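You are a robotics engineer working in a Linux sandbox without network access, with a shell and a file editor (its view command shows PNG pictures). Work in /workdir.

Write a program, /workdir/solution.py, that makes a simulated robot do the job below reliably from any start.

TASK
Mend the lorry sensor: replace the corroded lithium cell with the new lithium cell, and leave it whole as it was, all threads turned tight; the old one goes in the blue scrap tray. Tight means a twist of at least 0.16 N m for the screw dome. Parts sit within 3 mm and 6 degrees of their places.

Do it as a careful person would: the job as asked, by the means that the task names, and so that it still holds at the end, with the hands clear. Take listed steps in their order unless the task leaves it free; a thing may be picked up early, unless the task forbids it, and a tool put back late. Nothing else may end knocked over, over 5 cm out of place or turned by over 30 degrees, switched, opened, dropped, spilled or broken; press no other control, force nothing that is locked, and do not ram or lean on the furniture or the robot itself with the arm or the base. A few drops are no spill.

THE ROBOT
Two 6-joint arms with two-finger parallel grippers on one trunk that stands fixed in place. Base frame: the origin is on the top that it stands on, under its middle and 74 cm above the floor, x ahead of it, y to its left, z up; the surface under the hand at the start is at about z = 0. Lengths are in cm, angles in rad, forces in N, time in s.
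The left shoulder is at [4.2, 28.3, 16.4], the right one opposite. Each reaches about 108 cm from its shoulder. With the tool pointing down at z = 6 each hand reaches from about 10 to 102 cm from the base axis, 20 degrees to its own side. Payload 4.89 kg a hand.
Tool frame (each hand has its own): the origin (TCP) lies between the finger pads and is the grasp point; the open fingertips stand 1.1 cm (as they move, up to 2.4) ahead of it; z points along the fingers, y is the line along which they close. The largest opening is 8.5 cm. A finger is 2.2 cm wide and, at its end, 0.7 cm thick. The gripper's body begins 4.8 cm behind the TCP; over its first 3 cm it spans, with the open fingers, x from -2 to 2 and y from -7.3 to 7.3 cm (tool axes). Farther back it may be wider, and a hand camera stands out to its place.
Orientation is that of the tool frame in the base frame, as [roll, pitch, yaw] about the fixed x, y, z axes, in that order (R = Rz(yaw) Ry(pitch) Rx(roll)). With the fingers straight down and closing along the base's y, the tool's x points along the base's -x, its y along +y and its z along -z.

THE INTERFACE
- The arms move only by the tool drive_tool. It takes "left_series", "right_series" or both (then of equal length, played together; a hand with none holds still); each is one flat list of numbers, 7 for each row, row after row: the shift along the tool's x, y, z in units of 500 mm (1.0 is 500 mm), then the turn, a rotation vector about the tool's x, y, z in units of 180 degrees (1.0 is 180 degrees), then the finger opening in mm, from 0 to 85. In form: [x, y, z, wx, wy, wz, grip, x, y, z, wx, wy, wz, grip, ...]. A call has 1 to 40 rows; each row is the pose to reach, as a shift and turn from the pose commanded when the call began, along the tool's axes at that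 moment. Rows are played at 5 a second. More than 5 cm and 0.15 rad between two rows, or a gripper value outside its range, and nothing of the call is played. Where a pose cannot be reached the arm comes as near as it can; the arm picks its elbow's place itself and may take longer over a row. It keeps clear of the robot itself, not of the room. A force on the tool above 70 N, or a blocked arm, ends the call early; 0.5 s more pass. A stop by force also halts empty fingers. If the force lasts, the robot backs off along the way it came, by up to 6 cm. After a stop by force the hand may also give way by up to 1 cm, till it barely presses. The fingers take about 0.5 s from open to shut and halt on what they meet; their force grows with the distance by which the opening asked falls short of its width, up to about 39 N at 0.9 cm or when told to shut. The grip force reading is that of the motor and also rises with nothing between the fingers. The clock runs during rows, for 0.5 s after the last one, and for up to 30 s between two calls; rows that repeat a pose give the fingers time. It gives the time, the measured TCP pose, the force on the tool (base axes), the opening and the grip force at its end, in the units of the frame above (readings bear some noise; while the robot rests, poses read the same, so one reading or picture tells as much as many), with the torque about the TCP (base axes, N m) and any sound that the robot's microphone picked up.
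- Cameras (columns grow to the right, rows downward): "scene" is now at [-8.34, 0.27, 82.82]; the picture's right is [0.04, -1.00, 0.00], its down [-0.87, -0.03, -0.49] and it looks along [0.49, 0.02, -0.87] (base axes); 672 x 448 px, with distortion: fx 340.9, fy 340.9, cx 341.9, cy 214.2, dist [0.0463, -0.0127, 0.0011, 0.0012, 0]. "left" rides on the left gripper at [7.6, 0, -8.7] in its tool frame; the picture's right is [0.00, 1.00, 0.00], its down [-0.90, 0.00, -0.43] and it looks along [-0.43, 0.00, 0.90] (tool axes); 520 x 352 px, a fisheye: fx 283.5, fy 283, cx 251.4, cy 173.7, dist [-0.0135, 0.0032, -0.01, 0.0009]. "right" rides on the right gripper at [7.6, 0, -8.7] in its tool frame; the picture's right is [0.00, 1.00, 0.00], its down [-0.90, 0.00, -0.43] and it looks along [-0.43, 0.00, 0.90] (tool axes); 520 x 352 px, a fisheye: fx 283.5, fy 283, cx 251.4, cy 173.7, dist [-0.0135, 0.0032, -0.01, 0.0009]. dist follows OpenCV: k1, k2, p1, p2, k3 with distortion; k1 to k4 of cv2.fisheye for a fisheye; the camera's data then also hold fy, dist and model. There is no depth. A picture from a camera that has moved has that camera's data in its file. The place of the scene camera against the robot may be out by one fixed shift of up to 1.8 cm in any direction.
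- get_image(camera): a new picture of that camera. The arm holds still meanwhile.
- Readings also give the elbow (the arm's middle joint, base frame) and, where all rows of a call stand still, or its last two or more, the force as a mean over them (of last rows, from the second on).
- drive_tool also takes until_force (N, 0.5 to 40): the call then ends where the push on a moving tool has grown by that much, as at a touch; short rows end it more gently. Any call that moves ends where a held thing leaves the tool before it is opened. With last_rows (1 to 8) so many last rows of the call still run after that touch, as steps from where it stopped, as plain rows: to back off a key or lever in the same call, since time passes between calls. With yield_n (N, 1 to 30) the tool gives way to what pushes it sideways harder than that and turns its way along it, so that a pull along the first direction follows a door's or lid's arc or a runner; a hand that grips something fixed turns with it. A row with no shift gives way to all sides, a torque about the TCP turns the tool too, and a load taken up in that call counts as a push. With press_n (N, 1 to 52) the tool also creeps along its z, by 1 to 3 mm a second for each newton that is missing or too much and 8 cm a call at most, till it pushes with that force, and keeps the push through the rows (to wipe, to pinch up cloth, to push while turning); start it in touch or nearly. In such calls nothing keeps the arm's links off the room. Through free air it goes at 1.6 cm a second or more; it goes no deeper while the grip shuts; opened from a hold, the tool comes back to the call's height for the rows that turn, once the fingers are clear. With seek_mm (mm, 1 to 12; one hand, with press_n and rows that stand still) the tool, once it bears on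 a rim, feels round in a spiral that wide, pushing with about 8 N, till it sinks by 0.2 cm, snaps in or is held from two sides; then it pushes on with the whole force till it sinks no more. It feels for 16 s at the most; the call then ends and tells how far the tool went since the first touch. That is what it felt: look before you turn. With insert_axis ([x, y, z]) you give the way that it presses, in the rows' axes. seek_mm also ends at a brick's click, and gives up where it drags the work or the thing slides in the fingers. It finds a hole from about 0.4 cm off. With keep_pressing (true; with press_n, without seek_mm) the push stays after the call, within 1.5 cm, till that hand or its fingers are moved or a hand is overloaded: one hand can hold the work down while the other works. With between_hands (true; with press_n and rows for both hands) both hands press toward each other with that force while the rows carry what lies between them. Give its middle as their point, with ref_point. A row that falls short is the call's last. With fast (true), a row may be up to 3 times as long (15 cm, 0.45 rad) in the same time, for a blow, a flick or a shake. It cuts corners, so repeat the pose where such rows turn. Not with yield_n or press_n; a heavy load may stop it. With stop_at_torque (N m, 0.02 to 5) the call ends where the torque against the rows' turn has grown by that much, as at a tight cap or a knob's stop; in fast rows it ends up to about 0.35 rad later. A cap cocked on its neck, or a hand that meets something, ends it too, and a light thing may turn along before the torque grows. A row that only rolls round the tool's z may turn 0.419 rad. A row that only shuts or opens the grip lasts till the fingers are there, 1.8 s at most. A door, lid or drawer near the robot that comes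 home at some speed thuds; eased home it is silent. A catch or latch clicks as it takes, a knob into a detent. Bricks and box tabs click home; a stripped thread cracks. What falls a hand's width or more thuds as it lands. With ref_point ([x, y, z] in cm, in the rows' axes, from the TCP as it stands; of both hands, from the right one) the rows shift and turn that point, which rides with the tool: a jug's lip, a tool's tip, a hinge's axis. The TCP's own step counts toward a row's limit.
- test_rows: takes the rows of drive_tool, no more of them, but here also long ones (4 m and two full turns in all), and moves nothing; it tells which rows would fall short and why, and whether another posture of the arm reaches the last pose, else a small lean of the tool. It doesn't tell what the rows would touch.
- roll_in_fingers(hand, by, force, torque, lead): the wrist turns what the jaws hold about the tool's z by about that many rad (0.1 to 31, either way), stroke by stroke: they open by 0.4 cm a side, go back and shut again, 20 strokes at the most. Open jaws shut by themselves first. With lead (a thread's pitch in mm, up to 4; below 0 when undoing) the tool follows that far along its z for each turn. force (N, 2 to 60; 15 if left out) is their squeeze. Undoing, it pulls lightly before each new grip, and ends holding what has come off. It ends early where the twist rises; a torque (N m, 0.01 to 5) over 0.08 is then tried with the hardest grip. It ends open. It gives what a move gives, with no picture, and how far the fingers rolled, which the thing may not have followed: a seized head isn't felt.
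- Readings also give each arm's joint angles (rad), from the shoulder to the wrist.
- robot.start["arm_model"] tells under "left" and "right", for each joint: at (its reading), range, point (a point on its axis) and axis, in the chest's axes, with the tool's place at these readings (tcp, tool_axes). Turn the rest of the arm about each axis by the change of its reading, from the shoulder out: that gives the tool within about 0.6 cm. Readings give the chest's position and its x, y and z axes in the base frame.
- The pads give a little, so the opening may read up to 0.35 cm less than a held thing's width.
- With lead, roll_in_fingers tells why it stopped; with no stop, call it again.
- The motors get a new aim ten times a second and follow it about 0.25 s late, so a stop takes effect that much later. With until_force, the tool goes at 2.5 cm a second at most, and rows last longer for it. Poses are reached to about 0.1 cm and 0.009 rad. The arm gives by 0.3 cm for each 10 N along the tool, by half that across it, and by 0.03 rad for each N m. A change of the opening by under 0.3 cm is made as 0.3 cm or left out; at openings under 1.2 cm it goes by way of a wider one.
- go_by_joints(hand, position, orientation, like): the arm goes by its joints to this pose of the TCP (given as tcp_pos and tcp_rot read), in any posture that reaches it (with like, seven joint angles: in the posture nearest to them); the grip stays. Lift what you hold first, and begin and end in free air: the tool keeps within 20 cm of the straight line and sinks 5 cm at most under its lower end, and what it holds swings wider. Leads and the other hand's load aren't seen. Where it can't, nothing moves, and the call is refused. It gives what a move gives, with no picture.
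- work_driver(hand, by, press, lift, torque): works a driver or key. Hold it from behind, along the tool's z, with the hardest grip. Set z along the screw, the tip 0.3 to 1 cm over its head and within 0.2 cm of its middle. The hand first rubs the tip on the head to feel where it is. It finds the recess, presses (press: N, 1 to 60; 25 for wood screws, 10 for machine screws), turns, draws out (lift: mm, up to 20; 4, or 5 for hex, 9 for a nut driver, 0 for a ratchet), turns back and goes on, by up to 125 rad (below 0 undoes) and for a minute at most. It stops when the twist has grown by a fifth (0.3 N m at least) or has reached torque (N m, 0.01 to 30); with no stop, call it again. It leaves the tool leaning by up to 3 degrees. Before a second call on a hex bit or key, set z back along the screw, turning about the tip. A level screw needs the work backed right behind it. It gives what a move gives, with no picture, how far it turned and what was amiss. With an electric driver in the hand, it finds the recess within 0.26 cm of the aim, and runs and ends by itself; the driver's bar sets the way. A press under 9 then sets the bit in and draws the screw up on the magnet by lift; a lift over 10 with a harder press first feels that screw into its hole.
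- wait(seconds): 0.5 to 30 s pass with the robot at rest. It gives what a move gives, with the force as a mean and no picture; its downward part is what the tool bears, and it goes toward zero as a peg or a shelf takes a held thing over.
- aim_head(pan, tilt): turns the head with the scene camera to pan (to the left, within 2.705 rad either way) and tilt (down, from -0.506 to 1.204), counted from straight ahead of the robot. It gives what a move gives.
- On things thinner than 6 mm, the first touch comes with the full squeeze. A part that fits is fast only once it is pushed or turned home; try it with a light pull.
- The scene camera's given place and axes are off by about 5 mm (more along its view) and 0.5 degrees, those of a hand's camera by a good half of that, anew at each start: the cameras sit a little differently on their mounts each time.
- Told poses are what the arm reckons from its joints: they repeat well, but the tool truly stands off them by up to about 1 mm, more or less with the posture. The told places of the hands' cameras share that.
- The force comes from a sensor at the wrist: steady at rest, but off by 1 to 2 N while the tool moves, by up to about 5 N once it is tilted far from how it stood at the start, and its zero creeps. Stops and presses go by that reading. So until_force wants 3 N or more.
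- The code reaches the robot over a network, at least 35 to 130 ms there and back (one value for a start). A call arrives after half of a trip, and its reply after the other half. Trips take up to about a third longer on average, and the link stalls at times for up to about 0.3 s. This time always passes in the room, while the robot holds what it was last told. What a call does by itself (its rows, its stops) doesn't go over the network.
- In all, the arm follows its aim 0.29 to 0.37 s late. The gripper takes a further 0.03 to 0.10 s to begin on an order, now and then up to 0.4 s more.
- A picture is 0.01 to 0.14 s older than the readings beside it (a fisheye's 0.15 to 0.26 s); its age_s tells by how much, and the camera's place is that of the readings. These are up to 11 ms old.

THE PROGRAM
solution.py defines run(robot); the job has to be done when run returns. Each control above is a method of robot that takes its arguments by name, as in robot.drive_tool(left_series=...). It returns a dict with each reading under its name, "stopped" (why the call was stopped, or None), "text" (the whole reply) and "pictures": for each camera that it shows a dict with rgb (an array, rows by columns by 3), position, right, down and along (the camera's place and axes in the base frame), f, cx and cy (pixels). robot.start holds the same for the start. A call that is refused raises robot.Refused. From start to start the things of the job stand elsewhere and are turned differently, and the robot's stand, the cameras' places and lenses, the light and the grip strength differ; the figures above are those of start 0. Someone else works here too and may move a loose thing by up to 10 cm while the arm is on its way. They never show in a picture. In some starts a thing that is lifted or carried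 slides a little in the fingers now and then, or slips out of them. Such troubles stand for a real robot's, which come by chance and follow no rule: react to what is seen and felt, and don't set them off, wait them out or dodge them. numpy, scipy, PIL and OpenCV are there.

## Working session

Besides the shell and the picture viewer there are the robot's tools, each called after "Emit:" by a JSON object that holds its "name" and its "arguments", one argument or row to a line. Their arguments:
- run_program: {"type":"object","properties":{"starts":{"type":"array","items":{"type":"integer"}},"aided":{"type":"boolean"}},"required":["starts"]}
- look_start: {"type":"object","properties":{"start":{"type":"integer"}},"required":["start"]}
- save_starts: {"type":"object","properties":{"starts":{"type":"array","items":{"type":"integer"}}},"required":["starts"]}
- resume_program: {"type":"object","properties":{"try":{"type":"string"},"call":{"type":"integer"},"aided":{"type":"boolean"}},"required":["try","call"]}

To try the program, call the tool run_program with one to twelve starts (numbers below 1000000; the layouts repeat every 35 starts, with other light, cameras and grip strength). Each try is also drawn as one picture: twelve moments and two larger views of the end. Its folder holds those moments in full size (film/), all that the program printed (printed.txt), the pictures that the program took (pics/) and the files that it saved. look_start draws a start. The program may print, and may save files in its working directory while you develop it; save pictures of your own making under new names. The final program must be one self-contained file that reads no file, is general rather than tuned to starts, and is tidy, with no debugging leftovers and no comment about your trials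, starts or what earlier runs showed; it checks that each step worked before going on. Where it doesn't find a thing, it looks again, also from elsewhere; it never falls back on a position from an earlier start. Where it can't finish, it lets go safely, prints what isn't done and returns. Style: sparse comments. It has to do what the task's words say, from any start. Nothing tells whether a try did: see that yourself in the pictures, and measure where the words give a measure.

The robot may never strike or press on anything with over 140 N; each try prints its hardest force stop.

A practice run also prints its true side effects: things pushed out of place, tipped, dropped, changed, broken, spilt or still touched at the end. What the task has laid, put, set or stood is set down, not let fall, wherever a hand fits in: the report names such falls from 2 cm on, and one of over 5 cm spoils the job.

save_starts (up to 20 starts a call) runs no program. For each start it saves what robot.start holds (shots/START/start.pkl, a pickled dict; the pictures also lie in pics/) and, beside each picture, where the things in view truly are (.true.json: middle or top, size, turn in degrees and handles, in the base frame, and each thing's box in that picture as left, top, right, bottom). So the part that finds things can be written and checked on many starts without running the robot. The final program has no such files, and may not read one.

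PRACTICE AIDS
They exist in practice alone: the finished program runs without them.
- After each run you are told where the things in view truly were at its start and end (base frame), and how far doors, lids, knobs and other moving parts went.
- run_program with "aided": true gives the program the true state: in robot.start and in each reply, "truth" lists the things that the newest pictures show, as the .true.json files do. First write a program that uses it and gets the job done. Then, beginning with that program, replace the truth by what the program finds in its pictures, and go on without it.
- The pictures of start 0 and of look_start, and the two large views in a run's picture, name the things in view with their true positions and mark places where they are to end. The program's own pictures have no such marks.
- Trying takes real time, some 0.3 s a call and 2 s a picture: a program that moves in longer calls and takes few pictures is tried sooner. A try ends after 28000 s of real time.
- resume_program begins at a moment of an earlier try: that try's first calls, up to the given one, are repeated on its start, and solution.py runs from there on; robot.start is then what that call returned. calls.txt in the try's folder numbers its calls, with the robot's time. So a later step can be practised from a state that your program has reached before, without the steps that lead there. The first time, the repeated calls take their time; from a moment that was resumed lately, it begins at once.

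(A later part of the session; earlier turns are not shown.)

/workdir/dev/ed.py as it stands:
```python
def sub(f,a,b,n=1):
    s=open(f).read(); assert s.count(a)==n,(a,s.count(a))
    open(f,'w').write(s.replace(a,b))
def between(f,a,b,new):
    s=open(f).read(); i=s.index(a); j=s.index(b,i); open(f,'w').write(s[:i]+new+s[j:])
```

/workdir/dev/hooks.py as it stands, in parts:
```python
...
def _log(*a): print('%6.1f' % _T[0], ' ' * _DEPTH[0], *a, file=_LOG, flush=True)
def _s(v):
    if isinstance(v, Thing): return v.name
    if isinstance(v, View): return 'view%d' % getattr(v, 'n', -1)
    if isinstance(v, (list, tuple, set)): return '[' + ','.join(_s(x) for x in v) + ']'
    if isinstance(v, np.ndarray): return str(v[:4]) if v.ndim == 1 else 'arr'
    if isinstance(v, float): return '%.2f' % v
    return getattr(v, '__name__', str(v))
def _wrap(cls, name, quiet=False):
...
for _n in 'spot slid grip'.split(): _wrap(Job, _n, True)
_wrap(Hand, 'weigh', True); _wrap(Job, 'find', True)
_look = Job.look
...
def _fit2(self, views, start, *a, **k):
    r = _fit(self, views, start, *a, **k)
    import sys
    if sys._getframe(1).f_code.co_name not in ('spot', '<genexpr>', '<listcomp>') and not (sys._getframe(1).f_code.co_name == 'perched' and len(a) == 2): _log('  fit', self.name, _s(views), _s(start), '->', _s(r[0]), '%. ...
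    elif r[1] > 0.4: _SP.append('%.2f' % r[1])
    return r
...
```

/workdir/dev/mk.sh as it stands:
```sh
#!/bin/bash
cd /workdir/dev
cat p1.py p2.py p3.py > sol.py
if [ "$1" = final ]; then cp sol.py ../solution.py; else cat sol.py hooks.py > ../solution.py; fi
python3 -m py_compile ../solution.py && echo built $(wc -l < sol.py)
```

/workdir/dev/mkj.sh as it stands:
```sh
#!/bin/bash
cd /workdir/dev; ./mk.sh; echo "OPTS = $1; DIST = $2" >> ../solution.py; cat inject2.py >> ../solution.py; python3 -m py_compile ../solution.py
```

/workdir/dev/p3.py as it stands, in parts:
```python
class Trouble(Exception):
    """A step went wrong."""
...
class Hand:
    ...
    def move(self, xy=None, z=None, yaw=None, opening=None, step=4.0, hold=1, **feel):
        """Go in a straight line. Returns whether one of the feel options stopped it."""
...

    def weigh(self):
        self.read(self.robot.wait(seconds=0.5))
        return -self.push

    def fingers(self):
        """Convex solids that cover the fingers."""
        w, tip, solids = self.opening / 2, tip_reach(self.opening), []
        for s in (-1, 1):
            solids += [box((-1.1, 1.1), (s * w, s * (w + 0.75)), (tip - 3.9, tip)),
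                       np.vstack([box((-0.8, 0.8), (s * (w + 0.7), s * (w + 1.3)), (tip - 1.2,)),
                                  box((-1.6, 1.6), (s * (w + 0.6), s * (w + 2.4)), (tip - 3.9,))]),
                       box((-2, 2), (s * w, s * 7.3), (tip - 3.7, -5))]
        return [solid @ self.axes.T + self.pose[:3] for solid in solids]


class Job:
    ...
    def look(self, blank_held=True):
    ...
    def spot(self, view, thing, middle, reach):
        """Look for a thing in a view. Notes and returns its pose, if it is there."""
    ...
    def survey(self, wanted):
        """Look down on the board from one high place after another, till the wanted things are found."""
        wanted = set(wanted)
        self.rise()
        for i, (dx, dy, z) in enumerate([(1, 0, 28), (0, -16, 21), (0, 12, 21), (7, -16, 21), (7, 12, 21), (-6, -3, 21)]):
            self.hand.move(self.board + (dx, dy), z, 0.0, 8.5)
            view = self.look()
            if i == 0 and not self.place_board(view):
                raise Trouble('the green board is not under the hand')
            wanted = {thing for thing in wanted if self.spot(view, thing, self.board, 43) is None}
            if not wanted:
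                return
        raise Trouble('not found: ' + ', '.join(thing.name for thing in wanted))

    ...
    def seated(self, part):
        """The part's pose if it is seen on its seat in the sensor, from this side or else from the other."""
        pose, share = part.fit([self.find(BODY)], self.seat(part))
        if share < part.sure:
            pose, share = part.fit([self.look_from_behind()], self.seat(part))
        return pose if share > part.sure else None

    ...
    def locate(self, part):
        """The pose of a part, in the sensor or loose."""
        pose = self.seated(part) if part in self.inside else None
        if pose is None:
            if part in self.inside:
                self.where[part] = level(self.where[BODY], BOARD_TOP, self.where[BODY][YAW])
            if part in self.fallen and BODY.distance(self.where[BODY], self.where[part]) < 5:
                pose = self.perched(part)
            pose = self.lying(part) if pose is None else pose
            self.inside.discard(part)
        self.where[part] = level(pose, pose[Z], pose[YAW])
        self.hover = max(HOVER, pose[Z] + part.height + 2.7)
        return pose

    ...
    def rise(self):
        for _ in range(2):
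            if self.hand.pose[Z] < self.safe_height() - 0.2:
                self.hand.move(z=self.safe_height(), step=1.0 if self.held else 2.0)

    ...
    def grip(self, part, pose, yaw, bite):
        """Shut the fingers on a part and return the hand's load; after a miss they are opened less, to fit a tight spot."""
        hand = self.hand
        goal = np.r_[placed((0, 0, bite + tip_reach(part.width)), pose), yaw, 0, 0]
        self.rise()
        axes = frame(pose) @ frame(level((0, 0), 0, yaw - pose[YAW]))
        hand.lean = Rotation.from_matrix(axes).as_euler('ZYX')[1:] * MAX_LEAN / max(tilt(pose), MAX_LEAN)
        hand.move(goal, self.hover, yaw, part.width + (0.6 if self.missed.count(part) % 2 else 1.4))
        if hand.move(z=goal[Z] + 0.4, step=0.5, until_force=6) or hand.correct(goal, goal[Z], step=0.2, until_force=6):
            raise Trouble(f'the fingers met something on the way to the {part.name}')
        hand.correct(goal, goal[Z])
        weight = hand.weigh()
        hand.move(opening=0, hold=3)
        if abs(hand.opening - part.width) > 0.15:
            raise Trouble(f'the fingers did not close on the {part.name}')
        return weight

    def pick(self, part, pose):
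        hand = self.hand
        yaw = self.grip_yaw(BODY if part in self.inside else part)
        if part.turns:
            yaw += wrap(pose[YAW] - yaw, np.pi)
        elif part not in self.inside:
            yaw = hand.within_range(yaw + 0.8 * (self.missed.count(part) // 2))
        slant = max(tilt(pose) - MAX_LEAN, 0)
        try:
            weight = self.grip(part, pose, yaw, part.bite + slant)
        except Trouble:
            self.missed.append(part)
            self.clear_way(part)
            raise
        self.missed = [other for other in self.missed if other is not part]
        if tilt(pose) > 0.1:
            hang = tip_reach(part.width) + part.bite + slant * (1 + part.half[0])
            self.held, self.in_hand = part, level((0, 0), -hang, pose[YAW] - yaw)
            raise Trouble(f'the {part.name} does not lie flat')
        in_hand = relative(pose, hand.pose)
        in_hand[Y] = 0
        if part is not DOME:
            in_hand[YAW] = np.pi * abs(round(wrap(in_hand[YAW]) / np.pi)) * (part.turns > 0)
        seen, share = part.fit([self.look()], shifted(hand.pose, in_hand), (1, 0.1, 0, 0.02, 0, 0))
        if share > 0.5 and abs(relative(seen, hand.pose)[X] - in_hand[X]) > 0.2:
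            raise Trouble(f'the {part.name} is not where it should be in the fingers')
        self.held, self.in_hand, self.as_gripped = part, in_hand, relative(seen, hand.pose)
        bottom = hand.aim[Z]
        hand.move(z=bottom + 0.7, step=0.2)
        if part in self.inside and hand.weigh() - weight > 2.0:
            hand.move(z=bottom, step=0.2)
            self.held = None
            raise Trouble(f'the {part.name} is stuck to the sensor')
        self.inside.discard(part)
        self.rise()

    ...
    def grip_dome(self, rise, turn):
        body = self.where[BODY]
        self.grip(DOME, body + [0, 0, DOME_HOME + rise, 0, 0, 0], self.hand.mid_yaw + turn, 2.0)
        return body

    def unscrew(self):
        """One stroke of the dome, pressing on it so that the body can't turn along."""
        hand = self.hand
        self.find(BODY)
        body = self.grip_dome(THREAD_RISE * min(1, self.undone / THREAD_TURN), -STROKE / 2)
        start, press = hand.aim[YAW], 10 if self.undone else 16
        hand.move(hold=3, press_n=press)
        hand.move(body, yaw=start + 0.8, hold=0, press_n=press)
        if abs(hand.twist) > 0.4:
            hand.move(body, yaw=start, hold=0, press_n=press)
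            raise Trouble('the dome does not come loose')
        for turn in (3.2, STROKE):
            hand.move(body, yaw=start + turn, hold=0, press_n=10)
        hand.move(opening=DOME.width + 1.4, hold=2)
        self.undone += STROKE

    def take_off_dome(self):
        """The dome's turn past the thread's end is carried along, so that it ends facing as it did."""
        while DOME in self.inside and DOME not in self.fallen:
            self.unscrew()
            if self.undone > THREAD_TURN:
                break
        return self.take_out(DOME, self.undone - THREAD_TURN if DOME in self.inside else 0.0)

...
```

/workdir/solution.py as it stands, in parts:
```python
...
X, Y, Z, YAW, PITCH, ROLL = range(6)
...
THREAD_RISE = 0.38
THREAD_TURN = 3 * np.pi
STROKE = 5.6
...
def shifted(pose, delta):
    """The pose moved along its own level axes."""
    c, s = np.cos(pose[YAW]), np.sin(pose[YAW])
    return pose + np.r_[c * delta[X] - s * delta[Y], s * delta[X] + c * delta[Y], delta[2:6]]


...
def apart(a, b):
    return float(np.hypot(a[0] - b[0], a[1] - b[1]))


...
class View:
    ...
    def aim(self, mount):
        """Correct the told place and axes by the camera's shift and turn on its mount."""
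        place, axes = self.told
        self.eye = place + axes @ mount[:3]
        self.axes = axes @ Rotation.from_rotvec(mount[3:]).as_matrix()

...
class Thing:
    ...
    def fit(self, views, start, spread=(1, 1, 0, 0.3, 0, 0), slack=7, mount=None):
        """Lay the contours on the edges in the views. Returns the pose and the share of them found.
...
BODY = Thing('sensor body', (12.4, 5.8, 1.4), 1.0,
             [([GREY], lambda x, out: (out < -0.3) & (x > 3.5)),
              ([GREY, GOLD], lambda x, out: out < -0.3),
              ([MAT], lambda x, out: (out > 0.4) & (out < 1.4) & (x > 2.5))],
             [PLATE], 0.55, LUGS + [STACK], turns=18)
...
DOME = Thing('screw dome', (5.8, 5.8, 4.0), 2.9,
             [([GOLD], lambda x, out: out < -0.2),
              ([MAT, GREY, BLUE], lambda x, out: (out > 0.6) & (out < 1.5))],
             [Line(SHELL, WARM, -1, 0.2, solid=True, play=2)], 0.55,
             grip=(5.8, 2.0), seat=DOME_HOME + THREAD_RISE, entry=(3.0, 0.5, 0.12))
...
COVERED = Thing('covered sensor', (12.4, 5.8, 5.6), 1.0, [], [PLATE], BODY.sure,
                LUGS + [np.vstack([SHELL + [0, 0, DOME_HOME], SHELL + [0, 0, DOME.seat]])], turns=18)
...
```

```bash
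cd /workdir/dev; python3 - <<'E'
from ed import *
f='p3.py'
between(f,'    def weigh(self):','    def fingers(self):','')
sub(f,'''        weight = hand.weigh()
''','')
sub(f,'''        return weight
''','')
sub(f,"weight = self.grip(","self.grip(")
sub(f,'''        """Shut the fingers on a part and return the hand's load; after a miss they are opened less, to fit a tight spot."""''',
'''        """Shut the fingers on a part; after a miss they come less wide, to fit a tight spot."""''')
sub(f,'''        seen, share = part.fit([self.look()], shifted(hand.pose, in_hand), (1, 0.1, 0, 0.02, 0, 0))
''','''        view = self.look()
        seen, share = part.fit([view], shifted(hand.pose, in_hand), (1, 0.1, 0, 0.02, 0, 0))
''')
between(f,'''        if part in self.inside and hand.weigh()''','''        self.inside.discard(part)
        self.rise()
''','''        if part in self.inside:
            before, after = (COVERED.fit([v], self.where[BODY], slack=20)[0] for v in (view, self.look()))
            if apart(before, after) > 0.35:
                hand.move(z=bottom, step=0.2)
                self.held = None
                raise Trouble(f'the {part.name} lifts the sensor with it')
''')
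sub(f,'''        body = self.grip_dome(THREAD_RISE * min(1, self.undone / THREAD_TURN), -STROKE / 2)
        start, press = hand.aim[YAW], 10 if self.undone else 16
        hand.move(hold=3, press_n=press)
''','''        back = 1.2 if DOME in self.fallen else 0.0  # fallen back on the thread, it has to be turned in first
        body = self.grip_dome(THREAD_RISE * min(1, self.undone / THREAD_TURN), back - STROKE / 2)
        start, press = hand.aim[YAW] - back, 10 if self.undone else 16
        hand.move(yaw=start, hold=3, press_n=press)
''')
sub(f,"        self.undone += STROKE\n","        self.undone += STROKE - back\n")
sub(f,"        while DOME in self.inside and DOME not in self.fallen:\n","        while DOME in self.inside and (DOME not in self.fallen or self.seated(DOME) is not None):\n")
sub('hooks.py',"_wrap(Hand, 'weigh', True); ","")
sub('hooks.py',"    elif r[1] > 0.4:","    elif sys._getframe(2).f_code.co_name == 'pick': _log('  LIFT', _s(r[0]), '%.2f' % r[1])\n    elif r[1] > 0.4:")
E
./mkj.sh "[(DOME,False),(RADIO,False),(RADIO,True)]" "(0.5,4.0)"; cat >> ../solution.py <<'E'
_init3 = Job.__init__
def _init4(self, robot):
    _init3(self, robot); _PLAN[DOME, False] = _RNG[0].uniform(0, 1.8)
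Job.__init__ = _init4
E
```

```text
built 1028
```

Emit:
{"name": "run_program", "arguments": {
  "starts": [306,201,319,320,204,205],
  "aided": true
}}

```text
start 306: the program ran to its end; ended at 694 s after 379 calls; force stops 0; side effects: none; picture: runs/039_start306/film.png
truly, at the start (base frame, cm): lorry sensor body middle [36.8, 20.7, 3.2], turned -127.0 degrees; new lithium cell middle [39.0, -1.0, 2.3], turned -90.0 degrees; screw dome middle [36.8, 20.7, 4.4], turned -127.0 degrees; blue scrap tray top [31.0, -12.0, 1.5], turned -90.0 degrees; lorry sensor leaflet middle [59.8, 14.0, 13.3], turned -90.0 degrees; scrap tray middle [31.0, -12.0, 2.3], turned -90.0 degrees; green parts board middle [33.0, 14.0, 1.0], turned -90.0 degrees
truly, at the end (base frame, cm): lorry sensor body middle [36.9, 20.7, 3.2], turned -124.0 degrees; new lithium cell middle [36.9, 20.8, 3.5], turned -125.0 degrees; screw dome middle [36.9, 20.7, 4.4], turned -124.0 degrees; corroded lithium cell middle [31.1, -12.0, 1.9], turned -126.0 degrees; blue scrap tray top [31.0, -12.0, 1.5], turned -90.0 degrees; scrap tray middle [31.0, -12.0, 2.3], turned -90.0 degrees; green parts board middle [33.0, 14.0, 1.0], turned -90.0 degrees; lorry sensor leaflet middle [59.8, 14.0, 13.3], turned -90.0 degrees
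DROP screw dome out 1.3
t=121 TROUBLE injected
DROP radio board out 3.8
t=213 TROUBLE injected
t=267 TROUBLE the fingers met something on the way to the radio board
t=315 TROUBLE the radio board does not lie flat
DROP radio board in 3.3
The sensor is mended, its dome tightened to 0.47 N m; the corroded cell is in the tray.
t=694 pics 85

start 201: the program ran to its end; ended at 626 s after 367 calls; force stops 0; side effects: none; picture: runs/039_start201/film.png
truly, at the start (base frame, cm): lorry sensor body middle [36.8, 20.7, 3.2], turned -127.0 degrees; new lithium cell middle [39.0, -1.0, 2.3], turned -90.0 degrees; screw dome middle [36.8, 20.7, 4.4], turned -127.0 degrees; blue scrap tray top [31.0, -12.0, 1.5], turned -90.0 degrees; lorry sensor leaflet middle [59.8, 14.0, 13.3], turned -90.0 degrees; scrap tray middle [31.0, -12.0, 2.3], turned -90.0 degrees; green parts board middle [33.0, 14.0, 1.0], turned -90.0 degrees
truly, at the end (base frame, cm): lorry sensor body middle [37.0, 20.8, 3.2], turned -124.0 degrees; new lithium cell middle [37.0, 20.8, 3.5], turned -110.0 degrees; screw dome middle [37.0, 20.8, 4.4], turned -132.0 degrees; corroded lithium cell middle [30.9, -12.1, 1.9], turned -127.0 degrees; blue scrap tray top [31.0, -12.0, 1.5], turned -90.0 degrees; scrap tray middle [31.0, -12.0, 2.3], turned -90.0 degrees; green parts board middle [33.0, 14.0, 1.0], turned -90.0 degrees; lorry sensor leaflet middle [59.8, 14.0, 13.3], turned -90.0 degrees
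DROP screw dome out 1.2
t=118 TROUBLE injected
DROP radio board out 0.7
t=205 TROUBLE injected
t=266 TROUBLE the radio board does not lie flat
DROP radio board in 3.4
The sensor is mended, its dome tightened to 0.44 N m; the corroded cell is in the tray.
t=626 pics 84

start 319: the program ran to its end; ended at 720 s after 415 calls; force stops 0; side effects: none; picture: runs/039_start319/film.png
truly, at the start (base frame, cm): lorry sensor body middle [37.7, 13.2, 3.2], turned -103.0 degrees; new lithium cell middle [39.0, -6.0, 2.3], turned -90.0 degrees; screw dome middle [37.7, 13.2, 4.4], turned -103.0 degrees; blue scrap tray top [29.2, -1.2, 1.5], turned 151.0 degrees; lorry sensor leaflet middle [60.0, 8.5, 13.3], turned -90.0 degrees; scrap tray middle [29.2, -1.2, 2.3], turned 151.0 degrees; green parts board middle [33.0, 9.0, 1.0], turned -90.0 degrees
truly, at the end (base frame, cm): lorry sensor body middle [37.9, 13.2, 3.2], turned -101.0 degrees; new lithium cell middle [37.9, 13.2, 3.5], turned -102.0 degrees; screw dome middle [37.9, 13.2, 4.4], turned -101.0 degrees; corroded lithium cell middle [29.0, -1.3, 1.9], turned -102.0 degrees; blue scrap tray top [29.2, -1.2, 1.5], turned 151.0 degrees; scrap tray middle [29.2, -1.2, 2.3], turned 151.0 degrees; green parts board middle [33.0, 9.0, 1.0], turned -90.0 degrees; lorry sensor leaflet middle [60.0, 8.5, 13.3], turned -90.0 degrees
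DROP screw dome out 1.5
t=123 TROUBLE injected
DROP radio board out 4.0
t=213 TROUBLE injected
t=270 TROUBLE the radio board does not lie flat
t=404 TROUBLE the fingers did not close on the cell clamp
DROP radio board in 0.9
t=532 TROUBLE the radio board does not lie flat
The sensor is mended, its dome tightened to 0.44 N m; the corroded cell is in the tray.
t=720 pics 93

start 320: the program ran to its end; ended at 672 s after 382 calls; force stops 0; side effects: none; picture: runs/039_start320/film.png
truly, at the start (base frame, cm): lorry sensor body middle [36.6, 6.8, 3.2], turned -134.0 degrees; new lithium cell middle [39.0, -11.0, 2.3], turned -90.0 degrees; screw dome middle [36.6, 6.8, 4.4], turned -134.0 degrees; blue scrap tray top [31.0, -22.0, 1.5], turned -90.0 degrees; lorry sensor leaflet middle [59.8, 4.0, 13.3], turned -90.0 degrees; scrap tray middle [31.0, -22.0, 2.3], turned -90.0 degrees; green parts board middle [33.0, 4.0, 1.0], turned -90.0 degrees
truly, at the end (base frame, cm): lorry sensor body middle [36.5, 6.9, 3.2], turned -131.0 degrees; new lithium cell middle [36.4, 6.9, 3.5], turned -132.0 degrees; screw dome middle [36.5, 6.9, 4.4], turned -131.0 degrees; corroded lithium cell middle [31.1, -22.0, 1.9], turned -134.0 degrees; blue scrap tray top [31.0, -22.0, 1.5], turned -90.0 degrees; scrap tray middle [31.0, -22.0, 2.3], turned -90.0 degrees; green parts board middle [33.0, 4.0, 1.0], turned -90.0 degrees; lorry sensor leaflet middle [59.8, 4.0, 13.3], turned -90.0 degrees
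DROP screw dome out 1.1
t=120 TROUBLE injected
DROP radio board out 2.1
t=210 TROUBLE injected
t=266 TROUBLE the radio board does not lie flat
DROP radio board in 3.3
t=485 TROUBLE the fingers met something on the way to the radio board
The sensor is mended, its dome tightened to 0.67 N m; the corroded cell is in the tray.
t=672 pics 90

start 204: the program ran to its end; ended at 576 s after 340 calls; force stops 0; side effects: none; picture: runs/039_start204/film.png
truly, at the start (base frame, cm): lorry sensor body middle [29.6, -0.6, 3.2], turned -143.0 degrees; new lithium cell middle [37.8, -9.3, 2.3], turned -90.0 degrees; screw dome middle [29.6, -0.6, 4.4], turned -143.0 degrees; blue scrap tray top [29.8, -20.3, 1.5], turned -90.0 degrees; lorry sensor leaflet middle [59.8, 9.0, 13.3], turned -90.0 degrees; green parts board middle [31.7, 5.7, 1.0], turned -90.0 degrees
truly, at the end (base frame, cm): lorry sensor body middle [30.3, -0.3, 3.2], turned 163.0 degrees; new lithium cell middle [30.3, -0.3, 3.5], turned -169.0 degrees; screw dome middle [30.3, -0.3, 4.4], turned 160.0 degrees; corroded lithium cell middle [30.1, -20.3, 1.9], turned 162.0 degrees; blue scrap tray top [29.8, -20.3, 1.5], turned -90.0 degrees; scrap tray middle [29.8, -20.3, 2.3], turned -90.0 degrees; green parts board middle [31.7, 5.7, 1.0], turned -90.0 degrees; lorry sensor leaflet middle [59.8, 9.0, 13.3], turned -90.0 degrees
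DROP screw dome out 0.5
t=119 TROUBLE injected
t=232 TROUBLE the radio board does not lie flat
DROP radio board out 2.3
t=240 TROUBLE injected
The sensor is mended, its dome tightened to 0.51 N m; the corroded cell is in the tray.
t=576 pics 80

start 205: the program ran to its end; ended at 650 s after 378 calls; force stops 0; side effects: none; picture: runs/039_start205/film.png
truly, at the start (base frame, cm): lorry sensor body middle [27.9, -2.9, 3.2], turned -127.0 degrees; new lithium cell middle [38.4, -5.1, 2.3], turned -90.0 degrees; screw dome middle [27.9, -2.9, 4.4], turned -127.0 degrees; blue scrap tray top [30.4, -16.1, 1.5], turned -90.0 degrees; lorry sensor leaflet middle [59.8, 9.0, 13.3], turned -90.0 degrees; green parts board middle [32.4, 9.9, 1.0], turned -90.0 degrees
truly, at the end (base frame, cm): lorry sensor body middle [28.0, -2.7, 3.2], turned -126.0 degrees; new lithium cell middle [28.0, -2.8, 3.5], turned -125.0 degrees; screw dome middle [28.0, -2.7, 4.4], turned -125.0 degrees; corroded lithium cell middle [30.3, -16.0, 1.9], turned -125.0 degrees; blue scrap tray top [30.4, -16.1, 1.5], turned -90.0 degrees; scrap tray middle [30.4, -16.1, 2.3], turned -90.0 degrees; green parts board middle [32.4, 9.9, 1.0], turned -90.0 degrees; lorry sensor leaflet middle [59.8, 9.0, 13.3], turned -90.0 degrees
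DROP screw dome out 0.6
t=120 TROUBLE injected
DROP radio board out 1.9
t=206 TROUBLE injected
DROP radio board in 3.5
t=479 TROUBLE the radio board does not lie flat
The sensor is mended, its dome tightened to 0.51 N m; the corroded cell is in the tray.
t=650 pics 86
```

```bash
cd /workdir/dev; awk '$1>118 && $1<236' ../runs/039_start204/log.txt | grep -v "shares\|= find" | cut -c1-150 | head -50; cat > lift.py <<'E'
import glob,re,sys,numpy as np
out=[]
for p in sys.argv[1:]:
  for f in sorted(glob.glob(f'/workdir/runs/{p}*/log.txt')):
    L=[[float(x) for x in re.findall(r'-?\d+\.\d*',l.split('LIFT')[1])] for l in open(f) if 'LIFT' in l]
    out+=[(round(float(np.hypot(a[0]-b[0],a[1]-b[1])),2),min(a[4],b[4]),f[-11:-8]) for a,b in zip(L[::2],L[1::2])]
print(len(out),sorted(out)[-6:],sorted(out,key=lambda o:o[1])[:4])
E
python3 lift.py 039
```

```text
 118.7       #63  [32.5, -1.43, 11.63] y0.65 F [-0.4, -0.9, -0.2] M 0.0 op 0.0  
 118.7    DROPPED at [32.5  -1.43 11.63  0.65] body [29.56 -0.63  1.1   0.65]
 118.7    !! TROUBLE injected [32.5  -1.43 11.63  0.65] 
 118.7  > recover
 119.9      #64  [32.5, -1.43, 11.63] y0.65 F [-0.3, -0.8, -0.4] M 0.0 op 0.0  
 121.0      #65  [32.48, -1.43, 13.45] y0.65 F [0.1, -0.5, -0.6] M 0.0 op 0.0  
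 123.7   = spot view13 sensor body [29.56 -0.63  1.1   0.65] 12 -> [29.53 -0.62  1.1   0.65]
 123.7    fit screw dome [view13] [29.53 -0.62  2.73  0.65] -> [29.29 -0.21  2.73  0.65] 0.50
 130.3    fit screw dome [view14] [29.53 -0.62  2.73  0.65] -> [29.28 -0.21  2.73  0.65] 0.56
 130.3  > unscrew
 136.7    = spot view15 sensor body [29.53 -0.62  1.1   0.65] 12 -> [29.57 -0.64  1.1   0.65]
 143.6       #76 {'until_force': 6} [29.55, -0.67, 6.98] y-0.82 F [-0.2, -0.2, 0.3] M 0.03 op 7.2  
 144.9       #77 {'until_force': 6} [29.54, -0.69, 6.58] y-0.82 F [0.4, 0.0, 0.7] M 0.01 op 7.2  
 147.6       #79  [29.66, -0.67, 6.64] y-0.84 F [0.8, 0.6, -0.3] M 0.01 op 5.76  
 147.6   = grip screw dome [29.57 -0.64  2.73  0.65] -0.83 2.00 -> None
 150.8      #80 {'press_n': 10} [29.61, -0.59, 6.27] y-2.03 F [-2.3, -2.1, 11.3] M 0.12 op 5.72  
 152.9      #81 {'press_n': 10} [29.72, -0.65, 6.29] y-1.26 F [1.1, -1.6, 7.4] M -0.37 op 5.72  
 157.3      #82 {'press_n': 10} [29.54, -0.64, 6.27] y1.16 F [0.0, -3.0, 11.4] M -0.44 op 5.72  
 161.8      #83 {'press_n': 10} [29.6, -0.6, 6.33] y3.56 F [3.0, -1.8, 9.9] M -0.44 op 5.72  
 163.4  > take_out screw dome 6.18
 163.4   > locate screw dome
 171.2     = spot view16 sensor body [29.57 -0.64  1.1   0.65] 12 -> [30.31 -0.31  1.1  -0.33]
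 173.9     = spot view17 sensor body [30.31 -0.31  1.1  -0.33] 12 -> [30.3  -0.31  1.1  -0.34]
 173.9      fit screw dome [view17] [30.3  -0.31  2.73 -0.34] -> [30.27 -0.29  2.73 -0.34] 0.90
 173.9   > pick screw dome [30.27 -0.29  2.73  5.84]
 177.2        #92 {'until_force': 6} [30.18, -0.35, 6.98] y-0.31 F [0.3, -0.9, -0.3] M 0.0 op 7.2  
 178.5        #93 {'until_force': 6} [30.22, -0.29, 6.57] y-0.33 F [-0.2, -0.2, -0.1] M 0.02 op 7.2  
 181.2        #95  [30.28, -0.28, 6.61] y-0.34 F [0.4, -0.3, -0.6] M 0.01 op 5.76  
 181.2    = grip screw dome [30.27 -0.29  2.73  5.84] -0.34 2.00 -> None
 181.2      fit screw dome [view18] [30.28 -0.28  2.73  5.84] -> [30.27 -0.27  2.73  5.84] 0.92
 182.9       #97  [30.28, -0.27, 7.26] y-0.34 F [0.3, 0.0, -1.2] M 0.01 op 5.76  
 182.9      LIFT [30.26 -0.29  1.1  -0.34] 0.91
 182.9      LIFT [30.25 -0.28  1.1  -0.34] 0.91
 184.9       #99  [30.3, -0.29, 11.65] y-0.34 F [0.2, -0.5, -1.3] M 0.0 op 5.76  
 184.9   > park
 187.1       #100  [42.0, -3.76, 11.49] y-0.34 F [-0.3, -0.4, -1.2] M 0.01 op 5.76  
 187.1    > set_down [42.  -4.   1.1] 1.10
 188.3        #102  [42.0, -3.76, 11.49] y-0.34 F [-0.3, -0.5, -1.6] M 0.01 op 5.76  
 190.8        #103 {'until_force': 5} [41.98, -3.78, 7.19] y-0.34 F [-0.3, -0.4, -0.8] M 0.02 op 5.76  
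 195.6        #104 {'until_force': 4} [41.97, -3.78, 5.11] y-0.34 F [-0.1, -0.7, 0.4] M 0.0 op 5.76 stopped in row 21 (right hand): TOUCH's line, 
 195.6     > release
 198.5  > take_out screw dome 0.00
 198.5   > locate screw dome
 200.4     = spot view21 screw dome [41.97 -3.78  1.1   5.84] 12 -> [41.98 -3.79  1.1   5.84]
 201.8      fit screw dome [view21,view22] [41.98 -3.79  1.1   5.84] -> [42.01 -3.83  1.02  5.84] 0.92
 201.8      fit screw dome [view21,view22] [41.98 -3.79  1.1   5.84] -> [42.   -3.82  1.03  5.84] 0.93
 201.8      fit screw dome [view21,view22] [42.01 -3.83  1.1   5.84] -> [41.98 -3.81  1.1   5.84] 0.92
 201.8  > take_out radio board
 201.8   > locate radio board
 203.8     = spot view23 sensor body [30.3  -0.31  1.1  -0.34] 12 -> [30.26 -0.29  1.1  -0.34]
29 [(0.03, 0.97, '205'), (0.04, 0.92, '201'), (0.04, 0.93, '319'), (0.04, 0.95, '320'), (0.04, 1.0, '320'), (0.05, 0.91, '204')] [(0.02, 0.88, '205'), (0.01, 0.9, '306'), (0.02, 0.91, '204'), (0.01, 0.91, '204')]
```

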